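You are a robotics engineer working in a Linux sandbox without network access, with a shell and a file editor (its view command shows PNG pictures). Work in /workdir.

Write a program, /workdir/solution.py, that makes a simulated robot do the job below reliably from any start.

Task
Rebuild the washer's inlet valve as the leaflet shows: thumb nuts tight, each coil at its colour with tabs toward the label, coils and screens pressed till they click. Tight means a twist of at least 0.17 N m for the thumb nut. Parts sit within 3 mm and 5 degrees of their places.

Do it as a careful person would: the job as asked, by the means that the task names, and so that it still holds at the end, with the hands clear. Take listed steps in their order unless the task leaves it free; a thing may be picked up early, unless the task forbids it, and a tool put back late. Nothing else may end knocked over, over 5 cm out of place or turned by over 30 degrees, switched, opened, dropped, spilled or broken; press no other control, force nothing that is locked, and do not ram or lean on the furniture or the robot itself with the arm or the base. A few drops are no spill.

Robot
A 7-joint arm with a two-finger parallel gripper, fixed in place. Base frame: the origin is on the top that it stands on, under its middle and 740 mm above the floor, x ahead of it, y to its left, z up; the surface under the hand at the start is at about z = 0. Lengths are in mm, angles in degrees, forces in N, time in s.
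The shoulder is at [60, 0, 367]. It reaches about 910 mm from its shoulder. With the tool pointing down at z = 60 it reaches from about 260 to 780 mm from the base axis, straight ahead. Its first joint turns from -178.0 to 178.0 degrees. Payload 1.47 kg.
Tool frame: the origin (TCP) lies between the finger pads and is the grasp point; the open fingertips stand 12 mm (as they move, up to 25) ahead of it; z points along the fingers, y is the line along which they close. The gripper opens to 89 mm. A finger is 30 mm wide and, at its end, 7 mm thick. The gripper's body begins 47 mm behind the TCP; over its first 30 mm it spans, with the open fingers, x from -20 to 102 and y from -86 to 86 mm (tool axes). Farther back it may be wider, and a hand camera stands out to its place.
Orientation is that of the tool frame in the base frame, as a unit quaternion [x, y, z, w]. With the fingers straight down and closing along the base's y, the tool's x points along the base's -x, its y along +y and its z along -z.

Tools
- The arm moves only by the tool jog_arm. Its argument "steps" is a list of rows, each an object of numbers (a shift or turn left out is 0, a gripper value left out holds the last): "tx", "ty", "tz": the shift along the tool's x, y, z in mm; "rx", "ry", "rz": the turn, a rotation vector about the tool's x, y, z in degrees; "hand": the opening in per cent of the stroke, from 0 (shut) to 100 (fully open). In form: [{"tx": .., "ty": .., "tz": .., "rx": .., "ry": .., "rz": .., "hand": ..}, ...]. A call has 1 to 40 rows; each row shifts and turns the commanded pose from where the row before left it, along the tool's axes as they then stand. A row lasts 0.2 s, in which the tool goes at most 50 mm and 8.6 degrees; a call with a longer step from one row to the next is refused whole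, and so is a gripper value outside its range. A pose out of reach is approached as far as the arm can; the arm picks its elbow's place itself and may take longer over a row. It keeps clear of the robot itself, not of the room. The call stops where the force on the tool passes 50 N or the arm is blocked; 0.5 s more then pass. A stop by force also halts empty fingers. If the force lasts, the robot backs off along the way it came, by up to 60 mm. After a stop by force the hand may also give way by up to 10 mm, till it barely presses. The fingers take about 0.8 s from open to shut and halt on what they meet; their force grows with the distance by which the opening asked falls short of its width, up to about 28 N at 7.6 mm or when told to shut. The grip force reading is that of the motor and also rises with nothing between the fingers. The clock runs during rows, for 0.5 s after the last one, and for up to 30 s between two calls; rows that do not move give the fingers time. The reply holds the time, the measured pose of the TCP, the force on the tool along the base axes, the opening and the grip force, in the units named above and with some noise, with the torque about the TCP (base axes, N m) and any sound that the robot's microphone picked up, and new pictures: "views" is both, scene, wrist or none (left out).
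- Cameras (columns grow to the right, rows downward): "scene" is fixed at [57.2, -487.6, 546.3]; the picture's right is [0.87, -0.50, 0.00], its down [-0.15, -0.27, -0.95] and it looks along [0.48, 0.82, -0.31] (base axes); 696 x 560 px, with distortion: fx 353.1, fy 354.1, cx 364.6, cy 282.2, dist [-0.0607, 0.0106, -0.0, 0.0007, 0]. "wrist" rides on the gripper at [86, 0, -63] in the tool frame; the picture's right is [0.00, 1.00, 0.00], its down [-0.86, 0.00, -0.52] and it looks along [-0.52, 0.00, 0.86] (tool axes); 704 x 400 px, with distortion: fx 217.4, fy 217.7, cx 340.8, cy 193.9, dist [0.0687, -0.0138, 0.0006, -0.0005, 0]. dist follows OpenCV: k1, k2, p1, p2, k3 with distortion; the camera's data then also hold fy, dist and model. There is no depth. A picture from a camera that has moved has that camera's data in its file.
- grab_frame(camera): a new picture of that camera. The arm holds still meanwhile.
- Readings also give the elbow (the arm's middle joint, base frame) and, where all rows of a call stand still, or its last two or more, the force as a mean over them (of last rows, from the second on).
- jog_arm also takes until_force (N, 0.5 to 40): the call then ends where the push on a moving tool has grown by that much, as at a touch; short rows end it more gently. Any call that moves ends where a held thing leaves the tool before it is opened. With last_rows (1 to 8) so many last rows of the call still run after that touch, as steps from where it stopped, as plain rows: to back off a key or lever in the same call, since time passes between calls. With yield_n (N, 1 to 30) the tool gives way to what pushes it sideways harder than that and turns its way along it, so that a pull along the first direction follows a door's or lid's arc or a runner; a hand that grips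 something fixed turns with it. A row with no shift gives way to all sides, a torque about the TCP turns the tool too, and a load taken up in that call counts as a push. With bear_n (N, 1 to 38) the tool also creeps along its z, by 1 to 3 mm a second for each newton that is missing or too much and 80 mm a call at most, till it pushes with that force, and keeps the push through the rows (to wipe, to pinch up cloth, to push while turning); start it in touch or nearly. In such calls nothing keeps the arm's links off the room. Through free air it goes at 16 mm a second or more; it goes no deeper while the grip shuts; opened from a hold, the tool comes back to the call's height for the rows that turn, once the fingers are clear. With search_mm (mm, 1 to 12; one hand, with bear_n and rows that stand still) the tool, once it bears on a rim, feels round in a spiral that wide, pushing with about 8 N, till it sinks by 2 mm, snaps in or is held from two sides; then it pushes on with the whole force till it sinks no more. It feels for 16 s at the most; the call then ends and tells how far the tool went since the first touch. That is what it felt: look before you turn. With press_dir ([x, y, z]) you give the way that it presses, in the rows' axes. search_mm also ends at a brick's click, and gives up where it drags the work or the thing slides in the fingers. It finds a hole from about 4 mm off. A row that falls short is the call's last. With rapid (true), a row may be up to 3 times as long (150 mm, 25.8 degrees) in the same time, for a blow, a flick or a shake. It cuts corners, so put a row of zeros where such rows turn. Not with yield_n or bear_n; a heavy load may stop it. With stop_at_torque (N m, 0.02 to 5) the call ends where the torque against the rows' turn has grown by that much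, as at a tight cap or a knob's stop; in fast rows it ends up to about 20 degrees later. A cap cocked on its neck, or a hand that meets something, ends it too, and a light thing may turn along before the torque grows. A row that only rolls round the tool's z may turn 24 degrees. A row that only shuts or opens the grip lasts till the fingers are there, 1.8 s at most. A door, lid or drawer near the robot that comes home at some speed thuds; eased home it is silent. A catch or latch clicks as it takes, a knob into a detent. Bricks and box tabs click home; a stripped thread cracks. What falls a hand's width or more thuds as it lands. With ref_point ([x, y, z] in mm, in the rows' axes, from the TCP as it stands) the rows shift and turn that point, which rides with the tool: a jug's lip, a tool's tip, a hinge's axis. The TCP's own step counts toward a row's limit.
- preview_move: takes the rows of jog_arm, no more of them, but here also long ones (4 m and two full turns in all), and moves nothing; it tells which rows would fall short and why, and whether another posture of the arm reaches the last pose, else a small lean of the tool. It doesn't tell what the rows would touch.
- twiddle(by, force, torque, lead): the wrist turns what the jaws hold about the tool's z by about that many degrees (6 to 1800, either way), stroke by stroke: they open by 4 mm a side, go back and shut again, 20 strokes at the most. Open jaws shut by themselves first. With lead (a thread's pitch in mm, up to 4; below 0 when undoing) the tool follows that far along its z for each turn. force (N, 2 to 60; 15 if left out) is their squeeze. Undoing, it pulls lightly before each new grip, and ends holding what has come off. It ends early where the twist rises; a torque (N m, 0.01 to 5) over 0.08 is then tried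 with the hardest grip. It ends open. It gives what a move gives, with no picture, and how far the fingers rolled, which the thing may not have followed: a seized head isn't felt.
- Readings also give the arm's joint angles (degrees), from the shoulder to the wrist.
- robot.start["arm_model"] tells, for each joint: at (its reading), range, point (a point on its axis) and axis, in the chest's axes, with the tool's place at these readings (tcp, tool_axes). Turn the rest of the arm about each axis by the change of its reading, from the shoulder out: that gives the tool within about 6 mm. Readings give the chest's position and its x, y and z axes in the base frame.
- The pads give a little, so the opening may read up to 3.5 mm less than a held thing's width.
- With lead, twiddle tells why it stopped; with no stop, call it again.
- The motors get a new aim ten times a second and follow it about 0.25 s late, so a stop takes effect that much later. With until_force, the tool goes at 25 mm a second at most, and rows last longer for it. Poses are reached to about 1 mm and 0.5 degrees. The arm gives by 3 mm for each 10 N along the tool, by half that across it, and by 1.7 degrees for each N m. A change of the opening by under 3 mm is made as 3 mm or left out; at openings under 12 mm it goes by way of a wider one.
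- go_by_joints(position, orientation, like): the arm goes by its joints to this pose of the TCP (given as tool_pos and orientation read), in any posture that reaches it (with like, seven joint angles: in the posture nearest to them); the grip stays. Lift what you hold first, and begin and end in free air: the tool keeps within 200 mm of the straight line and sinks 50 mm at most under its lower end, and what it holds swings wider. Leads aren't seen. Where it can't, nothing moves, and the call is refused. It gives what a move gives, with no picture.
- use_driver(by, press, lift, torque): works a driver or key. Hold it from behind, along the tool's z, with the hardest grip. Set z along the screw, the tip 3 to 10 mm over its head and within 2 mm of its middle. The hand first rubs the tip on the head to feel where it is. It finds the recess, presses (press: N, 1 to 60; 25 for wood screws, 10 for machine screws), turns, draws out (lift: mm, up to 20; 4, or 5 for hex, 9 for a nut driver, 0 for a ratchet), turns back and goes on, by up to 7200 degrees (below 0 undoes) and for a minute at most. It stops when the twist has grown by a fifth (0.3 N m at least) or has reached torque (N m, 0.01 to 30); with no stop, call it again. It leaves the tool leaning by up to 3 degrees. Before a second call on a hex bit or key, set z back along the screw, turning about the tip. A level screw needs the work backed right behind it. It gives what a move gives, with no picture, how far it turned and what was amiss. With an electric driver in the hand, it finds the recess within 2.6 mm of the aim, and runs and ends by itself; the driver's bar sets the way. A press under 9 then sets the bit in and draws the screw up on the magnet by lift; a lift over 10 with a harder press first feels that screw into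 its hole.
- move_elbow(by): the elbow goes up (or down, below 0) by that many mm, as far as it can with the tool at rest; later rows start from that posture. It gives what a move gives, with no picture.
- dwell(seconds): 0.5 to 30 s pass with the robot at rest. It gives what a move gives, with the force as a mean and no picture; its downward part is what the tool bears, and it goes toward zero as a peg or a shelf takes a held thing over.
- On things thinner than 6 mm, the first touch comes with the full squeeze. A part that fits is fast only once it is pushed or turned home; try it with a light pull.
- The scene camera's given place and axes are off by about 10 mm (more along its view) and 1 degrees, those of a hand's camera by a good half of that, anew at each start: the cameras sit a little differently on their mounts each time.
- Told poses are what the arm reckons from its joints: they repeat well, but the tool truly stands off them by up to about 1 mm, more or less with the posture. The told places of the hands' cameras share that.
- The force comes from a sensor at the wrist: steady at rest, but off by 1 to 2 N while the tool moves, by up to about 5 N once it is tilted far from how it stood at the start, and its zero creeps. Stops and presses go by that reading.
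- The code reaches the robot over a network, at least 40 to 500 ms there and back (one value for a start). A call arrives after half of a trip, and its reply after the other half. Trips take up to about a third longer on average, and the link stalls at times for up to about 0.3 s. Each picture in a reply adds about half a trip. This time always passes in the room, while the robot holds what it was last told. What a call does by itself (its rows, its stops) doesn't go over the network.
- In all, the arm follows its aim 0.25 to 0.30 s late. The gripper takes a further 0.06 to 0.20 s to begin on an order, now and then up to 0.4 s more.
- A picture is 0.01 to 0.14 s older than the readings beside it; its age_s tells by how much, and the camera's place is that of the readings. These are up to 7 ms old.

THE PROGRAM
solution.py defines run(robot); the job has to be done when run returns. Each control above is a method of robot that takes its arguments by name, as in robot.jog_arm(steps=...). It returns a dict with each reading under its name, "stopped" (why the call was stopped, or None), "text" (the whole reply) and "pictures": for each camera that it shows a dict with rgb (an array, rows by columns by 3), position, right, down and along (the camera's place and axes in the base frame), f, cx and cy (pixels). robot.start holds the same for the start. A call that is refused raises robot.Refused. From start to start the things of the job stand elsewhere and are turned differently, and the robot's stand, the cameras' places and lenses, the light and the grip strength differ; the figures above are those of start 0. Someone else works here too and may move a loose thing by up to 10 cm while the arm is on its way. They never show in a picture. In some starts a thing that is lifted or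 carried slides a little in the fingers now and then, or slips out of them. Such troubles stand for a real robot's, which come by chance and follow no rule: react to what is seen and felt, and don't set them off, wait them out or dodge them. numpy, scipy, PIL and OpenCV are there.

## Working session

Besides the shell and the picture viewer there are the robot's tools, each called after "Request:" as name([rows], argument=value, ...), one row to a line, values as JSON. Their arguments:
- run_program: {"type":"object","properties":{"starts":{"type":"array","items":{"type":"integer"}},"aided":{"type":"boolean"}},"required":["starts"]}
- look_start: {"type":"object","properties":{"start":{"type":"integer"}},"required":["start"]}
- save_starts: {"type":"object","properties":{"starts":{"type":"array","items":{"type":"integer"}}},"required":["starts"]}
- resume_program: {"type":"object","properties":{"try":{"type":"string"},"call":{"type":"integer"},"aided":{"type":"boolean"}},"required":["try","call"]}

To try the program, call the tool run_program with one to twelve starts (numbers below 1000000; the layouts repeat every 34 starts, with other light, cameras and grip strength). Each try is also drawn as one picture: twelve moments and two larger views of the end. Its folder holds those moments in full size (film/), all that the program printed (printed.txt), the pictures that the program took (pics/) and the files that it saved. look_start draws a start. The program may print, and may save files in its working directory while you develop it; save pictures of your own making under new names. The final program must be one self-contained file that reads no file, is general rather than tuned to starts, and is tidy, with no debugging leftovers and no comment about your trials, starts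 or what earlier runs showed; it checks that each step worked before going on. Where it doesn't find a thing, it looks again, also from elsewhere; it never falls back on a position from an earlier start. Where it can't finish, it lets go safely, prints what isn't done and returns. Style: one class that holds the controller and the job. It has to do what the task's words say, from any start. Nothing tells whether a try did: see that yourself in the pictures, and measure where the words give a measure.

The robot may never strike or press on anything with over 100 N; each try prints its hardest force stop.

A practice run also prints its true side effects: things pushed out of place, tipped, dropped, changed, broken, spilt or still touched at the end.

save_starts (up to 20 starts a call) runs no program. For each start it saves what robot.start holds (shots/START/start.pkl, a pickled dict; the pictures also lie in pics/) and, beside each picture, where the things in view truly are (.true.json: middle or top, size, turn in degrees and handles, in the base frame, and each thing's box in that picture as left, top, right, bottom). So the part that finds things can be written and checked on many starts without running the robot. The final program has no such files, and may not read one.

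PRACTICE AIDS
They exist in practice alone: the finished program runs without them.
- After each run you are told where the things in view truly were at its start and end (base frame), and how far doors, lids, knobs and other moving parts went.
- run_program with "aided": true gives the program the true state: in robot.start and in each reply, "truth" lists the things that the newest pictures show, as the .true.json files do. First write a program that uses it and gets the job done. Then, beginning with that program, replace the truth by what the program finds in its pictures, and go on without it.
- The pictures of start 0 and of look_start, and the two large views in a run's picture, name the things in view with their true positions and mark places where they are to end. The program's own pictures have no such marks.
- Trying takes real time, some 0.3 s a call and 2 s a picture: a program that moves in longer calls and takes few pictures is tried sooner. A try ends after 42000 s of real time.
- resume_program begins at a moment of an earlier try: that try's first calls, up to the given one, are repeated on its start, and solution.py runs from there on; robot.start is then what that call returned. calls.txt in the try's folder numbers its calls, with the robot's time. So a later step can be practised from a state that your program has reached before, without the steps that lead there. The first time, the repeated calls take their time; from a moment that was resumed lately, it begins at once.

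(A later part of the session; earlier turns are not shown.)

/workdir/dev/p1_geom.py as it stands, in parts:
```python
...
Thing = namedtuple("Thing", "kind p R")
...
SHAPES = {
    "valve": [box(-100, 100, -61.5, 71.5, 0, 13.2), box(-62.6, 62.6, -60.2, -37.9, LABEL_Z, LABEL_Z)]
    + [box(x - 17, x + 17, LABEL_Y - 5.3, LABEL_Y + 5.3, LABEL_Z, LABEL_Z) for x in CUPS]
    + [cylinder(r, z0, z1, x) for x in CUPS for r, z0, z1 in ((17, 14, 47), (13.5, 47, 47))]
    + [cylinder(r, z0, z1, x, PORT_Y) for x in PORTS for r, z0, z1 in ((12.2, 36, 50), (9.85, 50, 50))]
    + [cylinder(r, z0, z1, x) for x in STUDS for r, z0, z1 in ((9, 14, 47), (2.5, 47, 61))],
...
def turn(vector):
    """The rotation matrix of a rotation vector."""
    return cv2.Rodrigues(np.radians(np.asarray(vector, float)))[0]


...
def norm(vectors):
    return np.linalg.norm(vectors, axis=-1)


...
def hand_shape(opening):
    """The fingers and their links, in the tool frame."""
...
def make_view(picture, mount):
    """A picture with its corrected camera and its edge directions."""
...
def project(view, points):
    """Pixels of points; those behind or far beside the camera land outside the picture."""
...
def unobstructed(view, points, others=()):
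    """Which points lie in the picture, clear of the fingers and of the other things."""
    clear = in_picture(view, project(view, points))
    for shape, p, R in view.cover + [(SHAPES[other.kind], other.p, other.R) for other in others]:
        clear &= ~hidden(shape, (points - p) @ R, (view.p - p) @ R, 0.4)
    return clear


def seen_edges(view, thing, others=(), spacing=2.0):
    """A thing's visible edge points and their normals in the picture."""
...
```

```bash
cd /workdir/dev && cat p3_arm.py devlog.py t1.py t2.py
```

```text
# --------------------------------------------------------------------------- the robot

CAMERA_AT, CAMERA_ALONG = np.array([86.0, 0.0, -63.0]), np.array([-0.517, 0.0, 0.856])


class ValveBuilder:
    """Drives the arm and rebuilds the valve."""

    def __init__(self, robot):
        self.robot = robot
        self.note(robot.start)
        self.aim_p, self.aim_R = self.p, self.R
        model, chest = robot.start["arm_model"], np.array(robot.start["chest position"], float)
        self.joint_zero, self.joint_range = np.array(model["at"]), np.array(model["range"])
        self.joint_points, self.joint_axes = np.array(model["point"]) + chest, np.array(model["axis"])
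        self.zero_p, self.zero_R = np.array(model["tcp"]) + chest, np.array(model["tool_axes"]).T
        self.shoulder = self.joint_points[0]
        self.mount = np.zeros(6)
        self.valve = None
        self.loose, self.fitted, self.furniture = [], [], []
        self.held = None

    # ----------------------------------------------------------------------- kinematics

    def forward(self, joints):
        """The tool's pose and the joints' points and axes at these joint angles."""
        R, p, points, axes = np.eye(3), np.zeros(3), [], []
        for point, axis, angle in zip(self.joint_points, self.joint_axes, joints - self.joint_zero):
            points.append(R @ point + p)
            axes.append(R @ axis)
            spin = turn(axis * angle)
            p, R = p + R @ (point - spin @ point), R @ spin
        return R @ self.zero_p + p, R @ self.zero_R, np.array(points), np.array(axes)

    def posture(self, p, R):
        """Joint angles for a pose with the elbow straight up, or None if it's beyond easy reach."""
        joints = np.array([heading(p - 247 * R[:, 2] - self.shoulder), 10, 0, 115, 0, 55, 0])
        joints[6] = wrap(heading(self.forward(joints)[1][:, 1]) - heading(R[:, 1]))
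        free = [0, 1, 3, 4, 5, 6]
        for _ in range(40):
            now_p, now_R, points, axes = self.forward(joints)
            error = np.r_[p - now_p, 200 * cv2.Rodrigues(R @ now_R.T)[0].ravel()]
            if norm(error) < 0.3:
                joints[6] = wrap(joints[6])
                room = np.minimum(joints - self.joint_range[:, 0], self.joint_range[:, 1] - joints)
                return joints if room.min() > 2 and joints[3] > 44 else None
            slopes = np.vstack([np.cross(axes, now_p - points).T, 200 * axes.T])[:, free]
            step = np.degrees(np.linalg.solve(slopes.T @ slopes + 50 * np.eye(6), slopes.T @ error))
            joints[free] += step * min(1, 20 / np.abs(step).max())
        return None

    # ----------------------------------------------------------------------- moving

    def note(self, reply):
        self.reply = reply
        self.p, self.R = np.array(reply["tool_pos"], float), Rotation.from_quat(reply["orientation"]).as_matrix()
        self.opening = reply["gripper_width"]
        return reply

    def rows_to(self, p, R, step, turn_step=8.0):
        shift, spin = p - self.aim_p, turn_of(self.aim_R.T @ R)
        count = int(max(1, np.ceil(norm(shift) / step), np.ceil(norm(spin) / turn_step)))
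        rows = [np.r_[shift @ (self.aim_R @ turn(spin * i / count)), spin] / count for i in range(count)]
        return [dict(zip(("tx", "ty", "tz", "rx", "ry", "rz"), map(float, row))) for row in rows]

    def glide(self, p, R=None, step=30.0, settle=0, **options):
        """Moves the tool in a straight line; says whether it got there without a stop."""
        R = self.aim_R if R is None else R
        rows = self.rows_to(p, R, step) + [{}] * settle
        for first in range(0, len(rows), 40):
            if self.note(self.robot.jog_arm(steps=rows[first:first + 40], **options))["stopped"]:
                way = (p - self.aim_p) / max(norm(p - self.aim_p), 1e-6)
                self.aim_p = self.aim_p + way * (way @ (self.p - self.aim_p))
                self.adopt_pose(1.5, 0.7)
                return False
        self.aim_p, self.aim_R = p, R
        return True

    def adopt_pose(self, shift=0.0, angle=0.0):
        """Takes the measured pose as the commanded one where they differ by more than this."""
        if norm(self.p - self.aim_p) > shift:
            self.aim_p = self.p
        if norm(turn_of(self.aim_R.T @ self.R)) > angle:
            self.aim_R = self.R

    def swing(self, p, R):
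        """Goes through free air to a pose, elbow up; says whether it got there."""
        joints = self.posture(p, R)
        if joints is None:
            return False
        try:
            self.note(self.robot.go_by_joints(position=p.tolist(), like=joints.tolist(),
                                              orientation=Rotation.from_matrix(R).as_quat().tolist()))
        except self.robot.Refused:
            return False
        self.aim_p, self.aim_R = p, R
        self.adopt_pose(4, 2)
        return not self.reply["stopped"] and norm(self.p - p) < 4

    def set_opening(self, width):
        self.note(self.robot.jog_arm(steps=[{"hand": float(np.clip(width / 0.89, 0, 100))}]))

    def rest(self):
        self.note(self.robot.dwell(seconds=0.5))

    # ----------------------------------------------------------------------- looking

    def look(self):
        """A wrist picture, taken once the arm is still."""
        self.note(self.robot.jog_arm(steps=[{}], views="wrist"))
        view = make_view(self.reply["pictures"]["wrist"], self.mount)
        view.cover = [(hand_shape(self.opening), self.p, self.R)]
        return view

    def look_at(self, target, range_, roll, lean):
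        """A picture with target in its middle; roll 0 looks back toward the robot."""
        R = tool_axes(heading(self.shoulder - target) + roll, lean)
        return self.look() if self.swing(target - R @ (CAMERA_AT + range_ * CAMERA_ALONG), R) else None

    def match_valve(self, view, span, yaw_span):
        """The valve fitted to a picture, searched for within span of where it's thought to be."""
        guess, others = self.valve, self.fitted + self.in_hand()
        for shifts, yaws in ((grid(spread(span, 2), spread(span, 2), spread(span / 2, 6)), spread(yaw_span, 2)),
                             (grid(spread(2, 1), spread(2, 1), spread(4, 2)), spread(1, 1))):
            guesses = [guess._replace(R=turn(Z * yaw) @ guess.R) for yaw in yaws]
            guess = best_shift(view, guesses, shifts, others, 5.0)
        return fit(view, guess, [5, 5, 5], [1, 1, 2], others, reaches=(3, 2.5, 2, 1.5, 1.25, 1))

    def calibrate(self):
        """Views the valve from several sides to find both its place and the camera's true seat."""
        sightings = []
        for range_, roll, lean in ((190, 0, -10), (160, 100, 0), (150, 130, -25), (150, 20, 5), (150, -70, -25),
                                   (160, -110, 0), (180, -40, 0), (180, 60, -15), (200, 150, -10)):
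            view = self.look_at(self.valve.p + 45 * Z, range_, roll, lean)
            if view is None:
                continue
            seen = self.match_valve(view, 16 if len(sightings) < 2 else 8, 2 if sightings else 8)
            if edge_score(view, seen, self.fitted) < 0.3:
                continue
            sightings.append((view, (seen.p - view.p) @ view.R, view.R.T @ seen.R))

            def misfit(x):
                errors, R = [x[:3] / 5, x[3:6] / 0.6, x[9:11] / 0.08], turn(x[9:] * [1, 1, 0]) @ turn(Z * x[11])
                for each, local_p, local_R in sightings:
                    remount(each, x[:6])
                    errors += [(each.p + each.R @ (local_p + 40 * local_R[:, 2]) - x[6:9] - 40 * R[:, 2]) / 0.25,
                               turn_of(each.R @ local_R @ R.T) / 0.12]
                return np.concatenate(errors)

            solved = least_squares(misfit, np.r_[self.mount, seen.p, 0, 0, heading(seen.R[:, 0])], loss="soft_l1",
                                   f_scale=2)
            self.mount, self.valve = solved.x[:6], Thing("valve", solved.x[6:9], turn(Z * solved.x[11]))
            log('calib', edge_score(view, seen), self.mount, self.valve.p, solved.x[9:], np.abs(solved.fun).max())
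            if np.abs(solved.fun).max() > 8:
                sightings.pop(int(np.abs(solved.fun[8:]).argmax() // 6))
            elif len(sightings) >= 6:
                break
        return len(sightings) >= 4

    def in_hand(self):
        """The held part where it now is, as a list of none or one."""
        return [Thing(self.held.kind, self.p + self.R @ self.held.p, self.R @ self.held.R)] if self.held else []


import pickle, time
_LOG = open('log.txt', 'w')
def _f(a):
    if isinstance(a, Thing): return f'<{a.kind} {_f(a.p)} z{_f(a.R[:,2])} yaw{heading(a.R[:,0]):.1f}>'
    if isinstance(a, np.ndarray): return '[' + ' '.join(f'{x:.2f}' for x in a.ravel()) + ']'
    if isinstance(a, (float, np.floating)): return f'{a:.2f}'
    if isinstance(a, (list, tuple)) and a and not isinstance(a[0], (int,str)): return '(' + ', '.join(_f(x) for x in a) + ')'
    return str(a)
def log(*a):
    _LOG.write(f'#{Spy.n} ' + ' '.join(_f(x) for x in a) + '\n'); _LOG.flush()
class Spy:
    n = 0; job = None
    KNOWN = {'stopped','text','time_s','tool_pos','orientation','force','wrist_torque','gripper_width','finger_force','joint angles','elbow','chest position','chest axes','truth','pictures',"joints allow a turn about the tool's z of",'mean force'}
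    def __init__(s, r):
        s.r = r; s.start = r.start; s.Refused = r.Refused; s.f = open('spy.txt', 'w'); s.truth = r.start.get('truth')
    def __getattr__(s, name):
        def call(**k):
            Spy.n += 1
            d = {a: b for a, b in k.items() if a not in ('steps', 'orientation', 'like', 'position')}
            if 'steps' in k:
                d['n'] = len(k['steps'])
                for key in ('tx','ty','tz','rx','ry','rz'):
                    v = sum(r.get(key, 0) for r in k['steps'])
                    if abs(v) > 0.005: d[key] = round(v, 2)
                h = [round(r['hand']) for r in k['steps'] if 'hand' in r]
                if h: d['hand'] = h[-1]
            if 'position' in k: d['p'] = _f(np.array(k['position']))
            ds = ' '.join(f'{a}={b}' for a, b in d.items())
            try: rep = getattr(s.r, name)(**k)
            except s.r.Refused as x:
                s.f.write(f'#{Spy.n} {name} {ds} REFUSED {x}\n'); s.f.flush(); raise
            extra = {a: b for a, b in rep.items() if a not in s.KNOWN and not a.startswith('stopped in')}
            st = (rep.get('stopped') or '').replace("; the commanded pose now lies on the row's line, as far along as the tool got", '').replace('the force on the tool changed by as much as was asked', 'force')
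            s.f.write(f"#{Spy.n} {rep.get('time_s')} {name} {ds} -> {rep.get('tool_pos')} F{rep.get('force')} T{rep.get('wrist_torque')} w{rep.get('gripper_width')} g{rep.get('finger_force')} {st} {extra or ''}" + (f" J{rep.get('joint angles')}" if name in ('go_by_joints','twiddle') else '') + '\n'); s.f.flush()
            if rep.get('pictures'):
                s.truth = rep.get('truth')
                j = Spy.job
                state = {a: [tuple(t) for t in getattr(j, a)] for a in ('loose', 'fitted', 'furniture')} if j else {}
                if j: state.update(mount=j.mount, valve=j.valve and tuple(j.valve), held=j.held and tuple(j.held))
                pickle.dump((dict(rep), state), open(f'v{Spy.n:04d}.pkl', 'wb'))
            return rep
        return call
GR={'diaphragm':(12,5.6,12),'guide tube':(11,16,0),'retainer plate':(34,1.0,0),'thumb nut':(23,8.5,0),'screen':(15.5,12,0),'coil':(28,9,0)}
def run(robot):
    robot=Spy(robot); b=ValveBuilder(robot); Spy.job=b
    T=robot.start['truth']; v=T[0]; R=turn(Z*v['yaw']); z0=v['foot_top_z'][0]
    b.valve=Thing('valve',np.r_[v['centre'][:2],z0]-5*R[:,1]+[5,-6,4],turn(Z*3)@R)
    b.glide(b.p+Z*(380-b.p[2]))
    sc=robot.start['pictures']['scene']
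    for yaw in (0,90):
        if b.swing(sc['position']+np.array(sc['along'])*[1,1,0]*300-Z*190,tool_axes(heading(sc['along'])+yaw,0)):
            b.set_opening(24); b.note(robot.jog_arm(steps=[{}],views='scene'))
    b.set_opening(89)
    b.calibrate()
    V=b.valve; z0=V.p[2]
    def things(n): return [Thing(n.replace('inlet screen','screen'),np.r_[t['centre'][:2],z0+(13 if 'plate' in n else 5)],turn(Z*t['yaw'])) for t in T if t['name']==n]
    def truth(n): log('truth',[(t['centre'],t['yaw'],t['tilt'],t['foot_top_z']) for t in robot.truth if t['name'].endswith(n)])
    def pick(t):
        w,h,_=GR['coil' if 'coil' in t.kind else t.kind]; fixed='coil' in t.kind or 'plate' in t.kind
        def pose(t,lean):
            yaw=heading(b.shoulder-t.p)
            if fixed: yaw=min((heading(t.R[:,0]),heading(-t.R[:,0])),key=lambda a:abs(wrap(a-yaw)))
            R=tool_axes(yaw,lean)
            return t.p+Z*(h+(10.5*np.tan(np.radians(abs(lean))) if t.kind in('diaphragm','screen') else 0))-R[:,2]*tip_reach(w),R
        lean=next(l for l in (0,-5,-10,-15,-20,-25) if b.posture(*pose(t,l)) is not None)
        p,R=pose(t,lean); b.swing(p+Z*110,R); b.set_opening(w+20); b.glide(p+Z*45)
        view=b.look(); t2=fit(view,best_shift(view,[t],grid(spread(4,.7),spread(4,.7),[0])),[3,3,.15],[0,0,3*fixed])
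        log('pick',t,t2,edge_score(view,t2),lean); p,R=pose(t2,lean)
        b.glide(p+Z*30,R); b.glide(p,step=5,until_force=4)
        view=b.look(); t3=fit(view,t2,[3,3,.15],[0,0,3*fixed]); log('low',t3.p-t2.p,edge_score(view,t3))
        b.set_opening(max(0,w-9)); 
        b.held=Thing(t.kind,(t3.p-b.p)@b.R*[1,0,1],b.R.T@t3.R)
        b.glide(p+Z*15,step=5); b.glide(np.r_[p[:2],z0+150]); inhand()
    def inhand():
        view=b.look(); g=b.in_hand()[0]; s=fit(view,g,[2,.5,2],[.5,4,.5],axes=b.R)
        log('inhand',(s.p-g.p)@b.R,turn_of(s.R@g.R.T)@b.R,edge_score(view,g),edge_score(view,s),b.opening); return view
    def over(x,y,z,gap):
        k=b.held.kind; P=V.p+V.R@[x,y,z]
        if 'coil' in k: Rs=[V.R]
        elif 'plate' in k: Rs=[V.R,V.R@turn(Z*180)]
        else:
            h=heading(b.held.R.T[:,0]); Rs=[V.R@turn(Z*(a-h)) for a in (0,180)]
        def pose(Rp): R=Rp@b.held.R.T; return P+Z*gap-R@b.held.p,R
        p,R=min((pose(r) for r in Rs),key=lambda a:999 if b.posture(*a) is None else abs(b.posture(*a)[6]))
        b.swing(np.r_[p[:2],max(p[2]+10,z0+150)],R); b.glide(p,step=15); view=inhand()
        s=fit(view,V,[2,2,2],[.1,.1,.5],b.fitted+b.in_hand()); log('valve',s.p+s.R@[x,y,z]-P,turn_of(s.R@V.R.T),edge_score(view,s,b.fitted+b.in_hand()))
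        return p-Z*gap,Thing(k,P,R@b.held.R)
    def leave(t,w):
        b.set_opening(w); b.held=None; b.glide(b.aim_p+Z*30,step=10); view=b.look(); truth(t.kind)
        s=fit(view,t,[2,2,2],[3,3,3],b.fitted+[V]*('dia' not in t.kind and 'tube' not in t.kind)); log('seat',(s.p-t.p)@V.R,turn_of(s.R@t.R.T),edge_score(view,s)); b.fitted.append(t)
        b.glide(np.r_[b.aim_p[:2],z0+150])
    def push(p,f,more,step=1):
        b.glide(p-Z*more,step=step,until_force=f); log('push',f,b.p-p,b.reply['force'])
    for x,t in zip(CUPS,things('diaphragm')):
        pick(t); p,s=over(x,0,40,16); push(p,3,2); leave(s,22)
    for x,t in zip(CUPS,things('guide tube')):
        pick(t); p,s=over(x,0,44,16); push(p,4,4); leave(s,22)
    pick(things('retainer plate')[0]); p,s=over(0,0,47,42); b.glide(p+Z*18,step=4,until_force=3); inhand(); push(p,4,4); leave(s,46)
    for x,t in zip(STUDS,things('thumb nut')):
        pick(t); p,s=over(x,0,48.5,20); push(p,4,4); b.look(); truth('nut')
        b.set_opening(33); b.held=None; b.look(); truth('nut')
        h=b.p[2]-p[2]; R=tool_axes(heading(-b.R[:,0])); b.glide(b.aim_p+Z*20); q=s.p+Z*(h+9+25); b.glide(q+Z*20,R); b.glide(q,step=4,until_force=3)
        for i in range(3):
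            b.note(robot.twiddle(by=1080,lead=0.8,torque=0.24,force=15)); log(b.reply['text']); b.adopt_pose(); stop=b.reply['stopped']; b.look(); truth('nut')
            if stop: break
        leave(s,34)
    for x,t in zip(PORTS,things('inlet screen')):
        pick(t); p,s=over(x,PORT_Y,42,16); push(p,4,4); push(p,15,8); push(p,25,12); push(p,38,14); leave(s,26)
    for x,c in zip(CUPS,COLOURS):
        pick(things(c+' coil')[0]); p,s=over(x,0,55.5,35); push(p,4,4); push(p,15,8); push(p,25,12); push(p,38,14); leave(s,38)
def run(robot):
    robot=Spy(robot); b=ValveBuilder(robot); Spy.job=b
    T=robot.start['truth']; v=T[0]; R=turn(Z*v['yaw']); z0=v['foot_top_z'][0]
    pickle.dump(T,open('truth0.pkl','wb'))
    b.valve=Thing('valve',np.r_[v['centre'][:2],0]-5*R[:,1]+[5,-6,0],turn(Z*3)@R)
    b.glide(b.p+Z*(380-b.p[2]),step=45)
    az=heading(b.p-b.shoulder)
    b.look_at(b.shoulder*[1,1,0]+turn(Z*az)@X*450,450,0,-20)
    b.look_at(b.valve.p,450,90,-20)
    b.look_at(b.valve.p,450,0,-20)
    b.calibrate()
    for n in ('guide tube','thumb nut'):
        c=np.mean([t['centre'] for t in T if t['name']==n],axis=0)
        b.look_at(c,230,0,-15 if norm(c-b.shoulder*[1,1,0])<500 else -28)
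        b.look_at(c,190,30,0 if norm(c-b.shoulder*[1,1,0])<500 else -15)
```

```bash
cd /workdir/dev && cat mont.py ba.py cam.py; cat ../tab.py; ls ../runs; ls ../runs/009_start1
```

```text
import sys,pickle,cv2,numpy as np
# usage: mont.py out scale cols rot files...
out,sc,cols,rot=sys.argv[1],float(sys.argv[2]),int(sys.argv[3]),int(sys.argv[4])
ims=[]
for f in sys.argv[5:]:
    crop=None
    if '@' in f: f,c=f.split('@'); crop=list(map(int,c.split(',')))
    im=pickle.load(open(f,'rb'))['rgb'][:,:,::-1] if f.endswith('pkl') else cv2.imread(f)
    if crop: im=im[crop[1]:crop[3],crop[0]:crop[2]]
    if rot: im=im[::-1,::-1]
    ims.append(cv2.resize(np.ascontiguousarray(im),None,fx=sc,fy=sc,interpolation=cv2.INTER_CUBIC if sc>1 else cv2.INTER_AREA))
H=max(i.shape[0] for i in ims);W=max(i.shape[1] for i in ims)
rows=(len(ims)+cols-1)//cols
M=np.zeros((H*rows,W*cols,3),np.uint8)
for k,i in enumerate(ims): M[k//cols*H:k//cols*H+i.shape[0],k%cols*W:k%cols*W+i.shape[1]]=i
cv2.imwrite(out,M)
import numpy as np, cv2, pickle, glob
from scipy.optimize import least_squares
from scipy.spatial.transform import Rotation as Rot
from scipy import ndimage as ndi
class V:
    def __init__(s,f):
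        d=pickle.load(open(f,'rb')); s.d=d; s.rgb=d['rgb']; s.f=f
        s.R0=Rot.from_matrix(np.array([d['right'],d['down'],d['along']]).T).as_matrix(); s.p0=np.array(d['position'],float)
        s.K=np.array([d['f'],d['fy'],d['cx'],d['cy']]); s.D=np.array(d['dist'],float); s.set(np.zeros(6)); s.K0=s.K.copy(); s.D0=s.D.copy()
        s.im=cv2.GaussianBlur(s.rgb.astype(np.float32),(0,0),0.5)
    def set(s,m,e=None):
        s.R=s.R0@cv2.Rodrigues(np.radians(m[3:6]))[0]; s.p=s.p0+s.R0@m[:3]
        if e is not None: s.p=s.p+e[:3]; s.R=cv2.Rodrigues(np.radians(e[3:6]))[0]@s.R
    def proj(s,X):
        c=(np.atleast_2d(X)-s.p)@s.R; x=c[:,0]/c[:,2]; y=c[:,1]/c[:,2]; r=x*x+y*y; k1,k2,p1,p2,k3=s.D
        g=1+r*(k1+r*(k2+r*k3))
        return np.c_[s.K[0]*(x*g+2*p1*x*y+p2*(r+2*x*x))+s.K[2],s.K[1]*(y*g+p1*(r+2*y*y)+2*p2*x*y)+s.K[3]]
    def ray(s,uv):
        K=np.array([[s.K[0],0,s.K[2]],[0,s.K[1],s.K[3]],[0,0,1]])
        n=cv2.undistortPointsIter(np.array(uv,float).reshape(-1,1,2),K,s.D,None,None,(3,50,1e-9))[:,0]
        return np.c_[n,np.ones(len(n))]@s.R.T
    def hit(s,uv,z):
        r=s.ray(uv); return s.p+r*((z-s.p[2])/r[:,2])[:,None]
    def edges(s,X,T,w):
        u=s.proj(X); t=s.proj(X+0.1*T)-u; t/=np.linalg.norm(t,axis=1)[:,None]+1e-9; n=np.c_[t[:,1],-t[:,0]]
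        k=np.arange(-w-0.5,w+0.51,0.25); g=(u[:,None]+n[:,None]*k[None,:,None]).astype(np.float32)
        v=cv2.remap(s.im,g[...,0],g[...,1],cv2.INTER_CUBIC)
        m=np.linalg.norm(v[:,4:]-v[:,:-4],axis=2); j=m.argmax(1); i=np.arange(len(j)); ok=(j>0)&(j<m.shape[1]-1); j=np.clip(j,1,m.shape[1]-2)
        a,b,c=m[i,j-1],m[i,j],m[i,j+1]; off=k[2:-2][j]+0.25*0.5*(a-c)/np.minimum(a-2*b+c,-1e-6)
        ok&=(b>10)&(u[:,0]>5)&(u[:,0]<698)&(u[:,1]>5)&(u[:,1]<394)
        return u+n*off[:,None],n,ok,b
    def ortho(s,o,ex,ey,w,h,res):
        a,b=np.meshgrid(np.arange(-w,w,res),np.arange(h,-h,-res)); X=np.array(o)+a.reshape(-1,1)*ex+b.reshape(-1,1)*ey
        u=s.proj(X).astype(np.float32)
        return cv2.remap(s.rgb,u[:,0].reshape(a.shape),u[:,1].reshape(a.shape),cv2.INTER_CUBIC)
def rz(a): return cv2.Rodrigues(np.array([0,0,np.radians(a)]))[0]
def circ(x,y,z,r,n=24):
    a=np.arange(n)*2*np.pi/n
    return np.c_[x+r*np.cos(a),y+r*np.sin(a),np.full(n,z)],np.c_[-np.sin(a),np.cos(a),0*a]
def seg(a,b,n=8):
    a=np.array(a,float);b=np.array(b,float);t=(np.arange(n)+0.8)/(n+0.6)
    return a+(b-a)*t[:,None],np.tile((b-a)/np.linalg.norm(b-a),(n,1))
def rect(x0,x1,y0,y1,z,nx=8,ny=4):
    return [seg((x0,y0,z),(x1,y0,z),nx),seg((x1,y0,z),(x1,y1,z),ny),seg((x1,y1,z),(x0,y1,z),nx),seg((x0,y1,z),(x0,y0,z),ny)]
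def cat(L): return np.vstack([l[0] for l in L]),np.vstack([l[1] for l in L])
def overlay(v,X,sc=4,pad=12,col=(0,255,0),box=None):
    u=v.proj(X); x0,y0=np.maximum(u.min(0)-pad,0).astype(int); x1,y1=(u.max(0)+pad).astype(int)
    if box: x0,y0,x1,y1=box
    im=cv2.resize(np.ascontiguousarray(v.rgb[y0:y1,x0:x1,::-1]),None,fx=sc,fy=sc,interpolation=cv2.INTER_CUBIC)
    for p in u: cv2.circle(im,tuple(np.round((p-[x0,y0]+0.5)*sc-0.5).astype(int)),1,col,-1)
    return im
def tile(ims,cols,out):
    H=max(i.shape[0] for i in ims);W=max(i.shape[1] for i in ims); rows=(len(ims)+cols-1)//cols
    M=np.zeros((H*rows,W*cols,3),np.uint8)
    for k,i in enumerate(ims): M[k//cols*H:k//cols*H+i.shape[0],k%cols*W:k%cols*W+i.shape[1]]=i
    cv2.imwrite(out,M)
import numpy as np, cv2
def KD(p): return np.array([[p['f'],0,p['cx']],[0,p['fy'],p['cy']],[0,0,1.]]),np.array(p['dist'],float)
def Rc(p): return np.array([p['right'],p['down'],p['along']],float).T
def proj(p,X):
    X=(np.atleast_2d(X)-p['position'])@Rc(p); K,D=KD(p)
    return cv2.projectPoints(X,np.zeros(3),np.zeros(3),K,D)[0][:,0]
def ray(p,uv):
    K,D=KD(p); n=cv2.undistortPointsIter(np.array(uv,float).reshape(-1,1,2),K,D,None,None,(3,50,1e-9))[:,0]
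    return np.c_[n,np.ones(len(n))]@Rc(p).T
def hit(p,uv,z):
    r=ray(p,uv); return p['position']+r*((z-p['position'][2])/r[:,2])[:,None]
def ortho(p,z,x0,x1,y0,y1,res=1.):
    xs,ys=np.meshgrid(np.arange(x0,x1,res),np.arange(y1,y0,-res))
    X=np.c_[xs.ravel(),ys.ravel(),np.full(xs.size,z)]
    uv=proj(p,X).astype(np.float32); c=(X-p['position'])@Rc(p)
    uv[(c[:,2]<1)|(np.hypot(c[:,0],c[:,1])>1.9*c[:,2])]=-10
    return cv2.remap(p['rgb'],uv[:,0].reshape(xs.shape),uv[:,1].reshape(xs.shape),cv2.INTER_CUBIC)
import json,pickle,numpy as np
for s in range(34):
    d=pickle.load(open(f'shots/{s}/start.pkl','rb'))
    T={}
    for c in ('scene','wrist'):
        for t in json.load(open(f'shots/{s}/pics/000_{c}.true.json'))['things']:
            T[(t['name'],tuple(t['centre']))]=t
    print('==',s,'tool',d['tool_pos'],'scene',d['pictures']['scene']['position'],d['pictures']['scene']['f'],d['pictures']['wrist']['f'], d['pictures']['wrist']['rgb'].shape, d['pictures']['scene']['rgb'].shape)
    by={}
    for (n,c),t in T.items(): by.setdefault(n,[]).append(t)
    print('   '+' | '.join(f"{n}: "+' '.join(f"({t['centre'][0]:.0f},{t['centre'][1]:.0f})" for t in ts)+(f" y{ts[0]['yaw']:.0f} z{ts[0]['foot_top_z']} s{ts[0]['size']}" if n in('inlet valve body','retainer plate','inlet valve leaflet') else '') for n,ts in by.items()))
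002_start1
004_start19
005_start19
006_start19
007_start19
008_start19
009_start1
009_start11
009_start12
009_start2
009_start3
009_start30
009_start5
009_start6
calls.txt
film
film.png
log.txt
pics
printed.txt
solution.py
spy.txt
truth0.pkl
v0003.pkl
v0005.pkl
v0007.pkl
v0009.pkl
v0011.pkl
v0013.pkl
v0015.pkl
v0017.pkl
v0019.pkl
v0021.pkl
v0023.pkl
v0025.pkl
```

```bash
cd /workdir/dev && cat > mont.py <<'E'
import sys,pickle,cv2,numpy as np
# usage: mont.py out scale cols rot files...
out,sc,cols,rot=sys.argv[1],float(sys.argv[2]),int(sys.argv[3]),int(sys.argv[4])
ims=[]
for f in sys.argv[5:]:
    crop=None
    if '@' in f: f,c=f.split('@'); crop=list(map(int,c.split(',')))
    if f.endswith('pkl'):
        d=pickle.load(open(f,'rb'))
        if isinstance(d,tuple): d=list(d[0]['pictures'].values())[-1]
        im=d['rgb'][:,:,::-1]
    else: im=cv2.imread(f)
    if crop: im=im[crop[1]:crop[3],crop[0]:crop[2]]
    if rot: im=im[::-1,::-1]
    ims.append(cv2.resize(np.ascontiguousarray(im),None,fx=sc,fy=sc,interpolation=cv2.INTER_CUBIC if sc>1 else cv2.INTER_AREA))
H=max(i.shape[0] for i in ims);W=max(i.shape[1] for i in ims)
rows=(len(ims)+cols-1)//cols
M=np.zeros((H*rows,W*cols,3),np.uint8)
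for k,i in enumerate(ims): M[k//cols*H:k//cols*H+i.shape[0],k%cols*W:k%cols*W+i.shape[1]]=i
cv2.imwrite(out,M)
E
python3 mont.py /tmp/m.png 1 2 0 ../runs/009_start{1,2,3,5,6,11,12,30}/v0003.pkl; python3 mont.py /tmp/m2.png 1 2 0 ../runs/009_start{1,2,3,5,6,11,12,30}/v0007.pkl; for s in 1 2 3 5 6 11 12 30; do ls ../runs/009_start$s | grep pkl | tr '\n' ' '; echo; done
```

```text
truth0.pkl v0003.pkl v0005.pkl v0007.pkl v0009.pkl v0011.pkl v0013.pkl v0015.pkl v0017.pkl v0019.pkl v0021.pkl v0023.pkl v0025.pkl 
truth0.pkl v0003.pkl v0005.pkl v0007.pkl v0009.pkl v0011.pkl v0013.pkl v0015.pkl v0017.pkl v0019.pkl v0021.pkl v0023.pkl v0025.pkl 
truth0.pkl v0003.pkl v0005.pkl v0007.pkl v0009.pkl v0011.pkl v0013.pkl v0015.pkl v0017.pkl v0019.pkl v0021.pkl v0023.pkl v0025.pkl 
truth0.pkl v0003.pkl v0005.pkl v0007.pkl v0009.pkl v0011.pkl v0013.pkl v0015.pkl v0017.pkl v0019.pkl v0021.pkl v0023.pkl v0025.pkl v0027.pkl 
truth0.pkl v0003.pkl v0005.pkl v0007.pkl v0009.pkl v0011.pkl v0013.pkl v0015.pkl v0017.pkl v0019.pkl v0021.pkl v0023.pkl v0025.pkl 
truth0.pkl v0003.pkl v0005.pkl v0007.pkl v0009.pkl v0011.pkl v0013.pkl v0015.pkl v0017.pkl v0019.pkl v0021.pkl v0023.pkl v0025.pkl v0027.pkl 
truth0.pkl v0003.pkl v0005.pkl v0007.pkl v0009.pkl v0011.pkl v0013.pkl v0015.pkl v0017.pkl v0019.pkl v0021.pkl v0023.pkl v0025.pkl 
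truth0.pkl v0003.pkl v0005.pkl v0007.pkl v0009.pkl v0011.pkl v0013.pkl v0015.pkl v0017.pkl v0019.pkl v0021.pkl v0023.pkl v0025.pkl v0027.pkl 
```

View /tmp/m2.png

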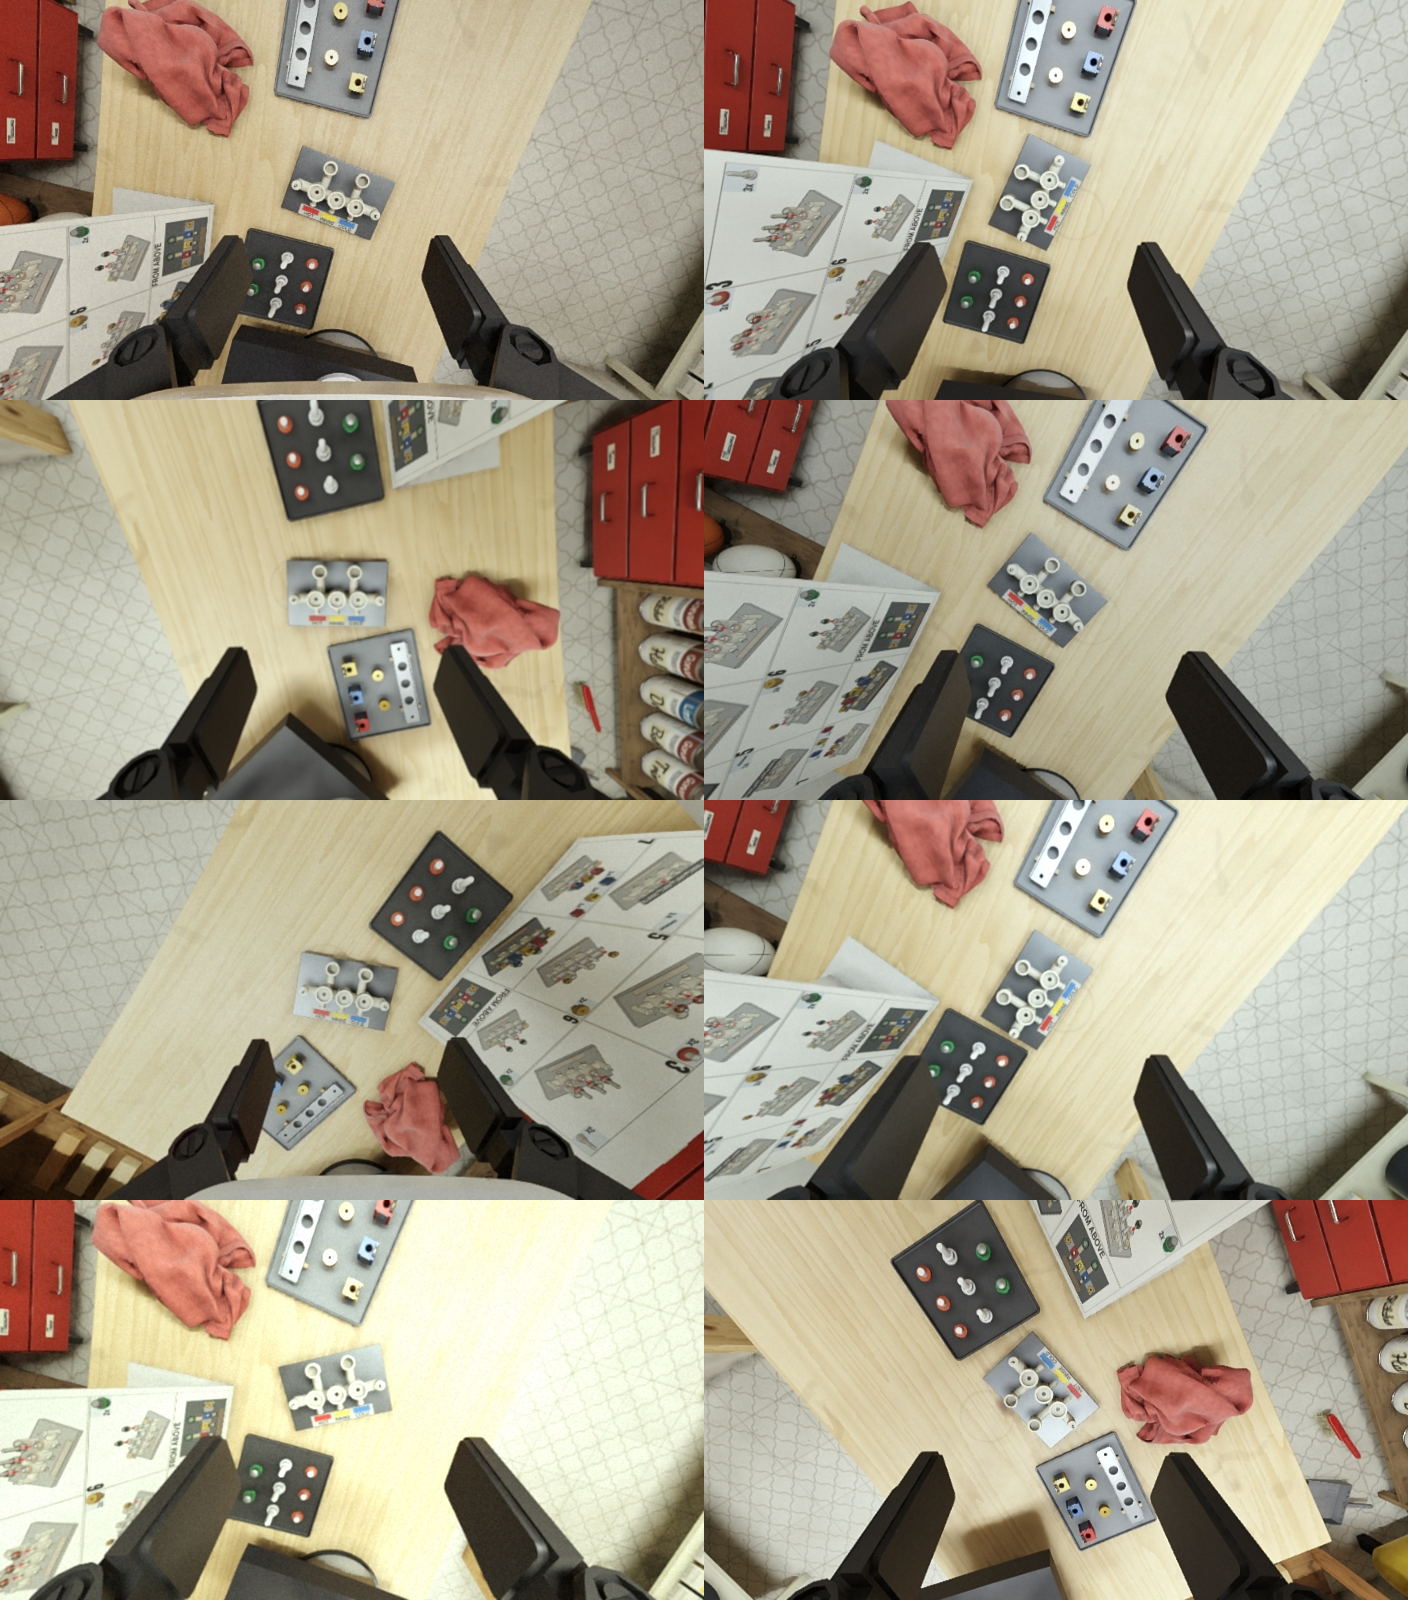

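```bash
cd /workdir/dev && python3 mont.py /tmp/m.png 0.66 3 0 ../runs/009_start{1,2,3,5,6,11,12,30}/v0003.pkl; cd ..; python3 - <<'E'
import json,pickle,numpy as np
for s in range(34):
    d=pickle.load(open(f'shots/{s}/start.pkl','rb'))
    T={}
    for c in ('scene','wrist'):
        for t in json.load(open(f'shots/{s}/pics/000_{c}.true.json'))['things']:
            T[t['name']]=t
    v=T.get('inlet valve body'); l=T.get('inlet valve leaflet')
    p=np.array(d['tool_pos']); 
    az=lambda q:np.degrees(np.arctan2(q[1],q[0]-60))
    r=lambda q:np.hypot(q[1],q[0]-60)
    print(s,'tool az %.0f r %.0f z %.0f'%(az(p),r(p),p[2]),'valve',v and '%.0f %.0f'%(az(v['centre']),r(v['centre'])),'leaf',l and '%.0f %.0f'%(az(l['centre']),r(l['centre'])), l and (l['size'],l['foot_top_z'],round(l['yaw'])), np.round(d['orientation'],2))
E
```

```text
0 tool az 74 r 459 z 331 valve 32 505 leaf 67 581 ([420.0, 193.0, 265.0], [0.0, 265.0], -10) [-0.  1.  0.  0.]
1 tool az 42 r 488 z 326 valve 16 374 leaf None None [0. 1. 0. 0.]
2 tool az -1 r 417 z 342 valve 11 471 leaf None None [-0.  1.  0.  0.]
3 tool az 35 r 484 z 283 valve 46 420 leaf None None [0. 1. 0. 0.]
4 tool az -17 r 405 z 319 valve 31 467 leaf None None [0. 1. 0. 0.]
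5 tool az 27 r 480 z 284 valve 38 478 leaf None None [-0.  1.  0.  0.]
6 tool az -53 r 481 z 283 valve -20 476 leaf -55 628 ([420.0, 193.0, 265.0], [-7.0, 258.0], 123) [0. 1. 0. 0.]
7 tool az -16 r 476 z 268 valve -17 482 leaf None None [-0.  1.  0.  0.]
8 tool az 10 r 409 z 257 valve 9 508 leaf None None [0. 1. 0. 0.]
9 tool az 41 r 452 z 336 valve 18 489 leaf 66 540 ([420.0, 193.0, 265.0], [-8.0, 257.0], -20) [ 0.  1.  0. -0.]
10 tool az 62 r 387 z 277 valve 30 469 leaf 84 454 ([420.0, 193.0, 265.0], [-9.0, 256.0], 10) [0. 1. 0. 0.]
11 tool az 84 r 412 z 267 valve 46 485 leaf 93 549 ([420.0, 193.0, 265.0], [-1.0, 265.0], 5) [0. 1. 0. 0.]
12 tool az 52 r 460 z 257 valve 23 433 leaf 76 435 ([420.0, 193.0, 265.0], [-8.0, 258.0], 9) [-0.  1.  0.  0.]
13 tool az -17 r 477 z 247 valve 20 452 leaf None None [ 0.  1. -0.  0.]
14 tool az 39 r 486 z 354 valve 34 409 leaf None None [0. 1. 0. 0.]
15 tool az -74 r 435 z 273 valve -61 466 leaf None None [ 0.  1. -0.  0.]
16 tool az 16 r 405 z 311 valve 27 472 leaf None None [-0.  1. -0.  0.]
17 tool az -7 r 353 z 343 valve -37 505 leaf None None [0. 1. 0. 0.]
18 tool az 69 r 443 z 260 valve 34 453 leaf 87 449 ([420.0, 193.0, 265.0], [-5.0, 260.0], 13) [ 0.  1. -0.  0.]
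19 tool az 28 r 480 z 259 valve -11 460 leaf 32 517 ([420.0, 193.0, 265.0], [-7.0, 258.0], -36) [0. 1. 0. 0.]
20 tool az -32 r 460 z 291 valve -55 474 leaf None None [0. 1. 0. 0.]
21 tool az -50 r 449 z 256 valve -17 441 leaf None None [0. 1. 0. 0.]
22 tool az -34 r 412 z 345 valve -6 489 leaf None None [0. 1. 0. 0.]
23 tool az -72 r 344 z 272 valve -52 516 leaf None None [0. 1. 0. 0.]
24 tool az 32 r 482 z 278 valve 28 466 leaf None None [0. 1. 0. 0.]
25 tool az 4 r 403 z 264 valve 11 466 leaf None None [0. 1. 0. 0.]
26 tool az 46 r 348 z 266 valve -6 491 leaf None None [0. 1. 0. 0.]
27 tool az 15 r 351 z 342 valve 48 441 leaf None None [0. 1. 0. 0.]
28 tool az -32 r 411 z 335 valve -48 508 leaf None None [0. 1. 0. 0.]
29 tool az 12 r 404 z 301 valve 3 499 leaf None None [0. 1. 0. 0.]
30 tool az 71 r 411 z 258 valve 73 520 leaf None None [0. 1. 0. 0.]
31 tool az 46 r 367 z 311 valve 1 509 leaf None None [ 0.  1. -0. -0.]
32 tool az 38 r 427 z 259 valve 8 407 leaf 67 393 ([420.0, 193.0, 265.0], [-8.0, 257.0], 6) [0. 1. 0. 0.]
33 tool az 29 r 481 z 274 valve 9 434 leaf None None [0. 1. 0. 0.]
```

View /tmp/m.png

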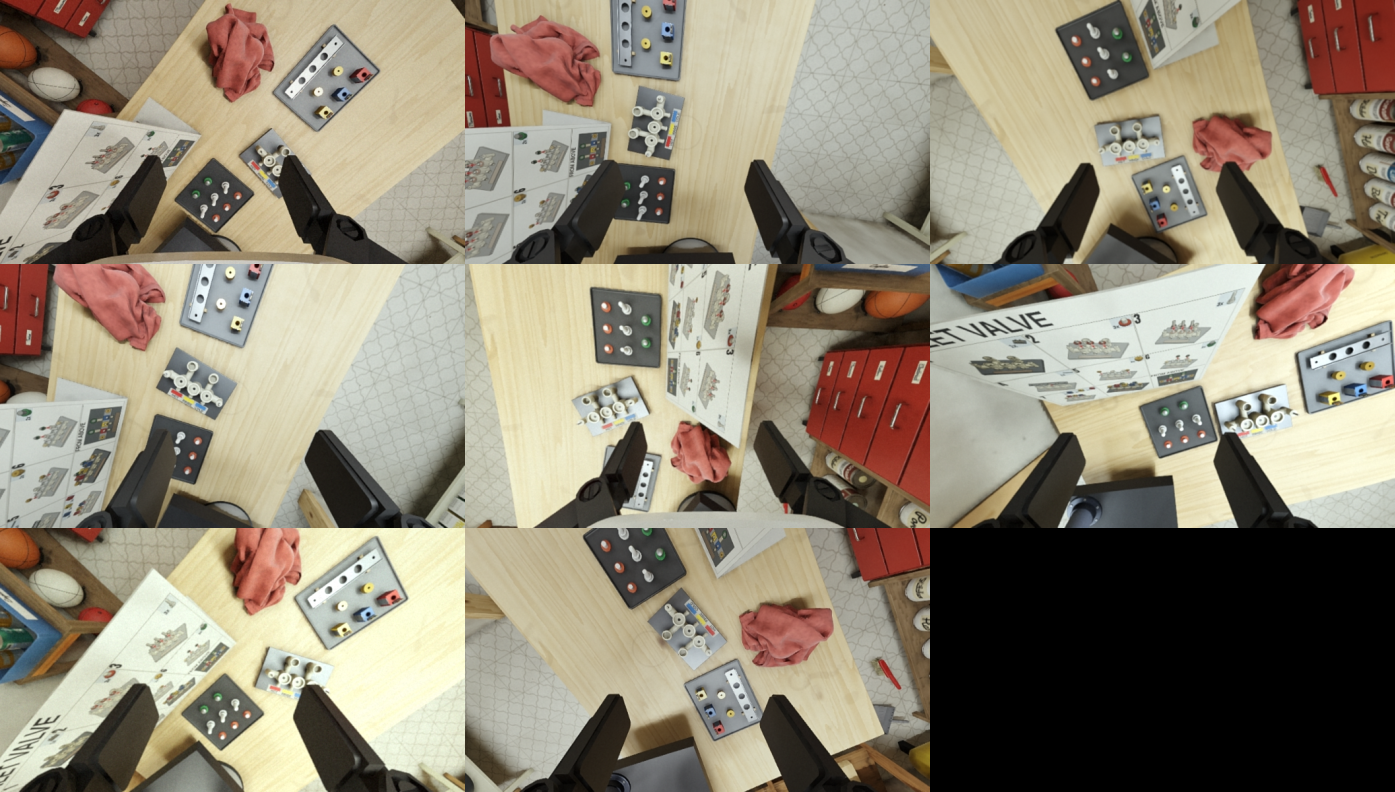

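```bash
cd /workdir/dev && cat > off.py <<'E'
import pickle,glob,time,sys,os
for f in ('p1_geom.py','p2_find.py'):
    if os.path.exists('/workdir/dev/'+f): exec(open('/workdir/dev/'+f).read())
np.set_printoptions(precision=2,suppress=True,linewidth=170)
def load(f,mount=None):
    rep,st=pickle.load(open(f,'rb')); m=st['mount'] if mount is None else mount
    v=make_view(rep['pictures']['wrist'],m); v.rep=rep; v.st=st; v.raw=rep['pictures']['wrist']['rgb']
    v.tp=np.array(rep['tool_pos'],float); v.tR=Rotation.from_quat(rep['orientation']).as_matrix()
    v.cover=[(hand_shape(rep['gripper_width']),v.tp,v.tR)]
    return v
def true_things(T):
    z0=[t for t in T if t['name']=='inlet valve body'][0]['foot_top_z'][0]; out=[]
    for t in T:
        k=t['name'].replace('inlet screen','screen')
        if k in SHAPES: out.append(Thing(k,np.r_[t['centre'][:2],z0+(13 if 'plate' in k else 5)],turn(Z*t['yaw'])))
    return out
def draw(v,things,sc=2,box=None):
    im=cv2.resize(np.ascontiguousarray(v.raw[:,:,::-1]),None,fx=sc,fy=sc,interpolation=cv2.INTER_CUBIC)
    for i,t in enumerate(things):
        for p in project(v,seen_edges(v,t)[0]): cv2.circle(im,tuple(np.round((p+.5)*sc-.5).astype(int)),0 if sc<3 else 1,[(255,0,255),(0,255,0),(255,255,0)][i%3],-1)
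    if box is not None: x0,y0,x1,y1=(np.maximum(box,0)*sc).astype(int); im=im[y0:y1,x0:x1]
    return im
def tile(ims,cols,out):
    H=max(i.shape[0] for i in ims);W=max(i.shape[1] for i in ims); rows=(len(ims)+cols-1)//cols
    M=np.zeros((H*rows,W*cols,3),np.uint8)
    for k,i in enumerate(ims): M[k//cols*H:k//cols*H+i.shape[0],k%cols*W:k%cols*W+i.shape[1]]=i
    cv2.imwrite(out,M)
S9=(1,2,3,5,6,11,12,30)
def run9(s):
    fs=sorted(glob.glob(f'/workdir/runs/009_start{s}/v*.pkl')); st=pickle.load(open(fs[-1],'rb'))[1]
    return [load(f,st['mount']) for f in fs],pickle.load(open(f'/workdir/runs/009_start{s}/truth0.pkl','rb')),st
E
cat > /tmp/a.py <<'E'
exec(open('/workdir/dev/off.py').read())
ims=[]
for s in S9:
    vs,T,st=run9(s); TT=true_things(T); v=vs[0]
    print(s,'cam',(v.told_p-v.tp)@v.tR,v.told_R[:,2]@v.tR,v.focal,v.centre,'mount',st['mount'])
    row=[]
    for k in ('diaphragm','guide tube','screen','thumb nut','red coil','yellow coil','blue coil','retainer plate'):
        t=[t for t in TT if t.kind==k][0]
        c=sorted([v for v in vs[-4:] if unobstructed(v,t.p[None]+Z*10)[0]],key=lambda v:norm(v.p-t.p))
        for v in (c+[vs[2]]*2)[:2]:
            u=project(v,t.p[None]+Z*12)[0]
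            row.append(cv2.resize(cv2.getRectSubPix(np.ascontiguousarray(v.raw[:,:,::-1]),(56,56),tuple(map(float,u))),None,fx=1.6,fy=1.6,interpolation=cv2.INTER_CUBIC))
    ims+=row
tile(ims,16,'/tmp/m.png')
print([(t['name'],t['size'],t['foot_top_z']) for t in T if t['name'].replace('inlet screen','screen') not in SHAPES]); print(T[0])
E
python3 /tmp/a.py
```

```text
1 cam [ 86.34   0.18 -64.58] [-0.52  0.    0.86] [217.4 217.7] [340.8 193.9] mount [ 1.45  4.97 -2.01  0.8   0.15 -0.09]
2 cam [ 86.55   0.39 -64.45] [-0.52 -0.    0.86] [217.4 217.7] [340.8 193.9] mount [ 4.76  1.63  5.6  -0.18 -0.47  0.41]
3 cam [ 86.57   0.29 -64.05] [-0.52 -0.    0.86] [217.4 217.7] [340.8 193.9] mount [-2.75  0.84  2.17  0.65  0.38  0.41]
5 cam [ 86.29   0.35 -64.28] [-0.52  0.    0.86] [217.4 217.7] [340.8 193.9] mount [-11.09   0.44  12.6   -0.09   0.08  -0.23]
6 cam [ 86.57   0.18 -64.32] [-0.52 -0.    0.86] [217.4 217.7] [340.8 193.9] mount [-7.84 -0.07 -7.18 -0.59 -0.19  0.69]
11 cam [ 86.67   0.28 -64.45] [-0.52  0.    0.86] [217.4 217.7] [340.8 193.9] mount [ 2.98 -2.09 13.1  -0.35  0.23  0.19]
12 cam [ 86.57   0.12 -64.59] [-0.52  0.    0.86] [217.4 217.7] [340.8 193.9] mount [-1.22  6.67 18.25 -0.02  0.06 -0.18]
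30 cam [ 86.44   0.24 -64.52] [-0.52 -0.    0.86] [217.4 217.7] [340.8 193.9] mount [-3.53 -0.53 13.98 -0.31 -0.13 -0.19]
[('inlet valve body', [200.0, 134.0, 61.0], [-9.0, 52.0]), ('coil tray', [230.0, 190.0, 13.0], [-9.0, 4.0])]
{'name': 'inlet valve body', 'centre': [216.0, 496.0, 21.0], 'size': [200.0, 134.0, 61.0], 'yaw': 114.0, 'tilt': 0, 'foot_top_z': [-9.0, 52.0]}
```

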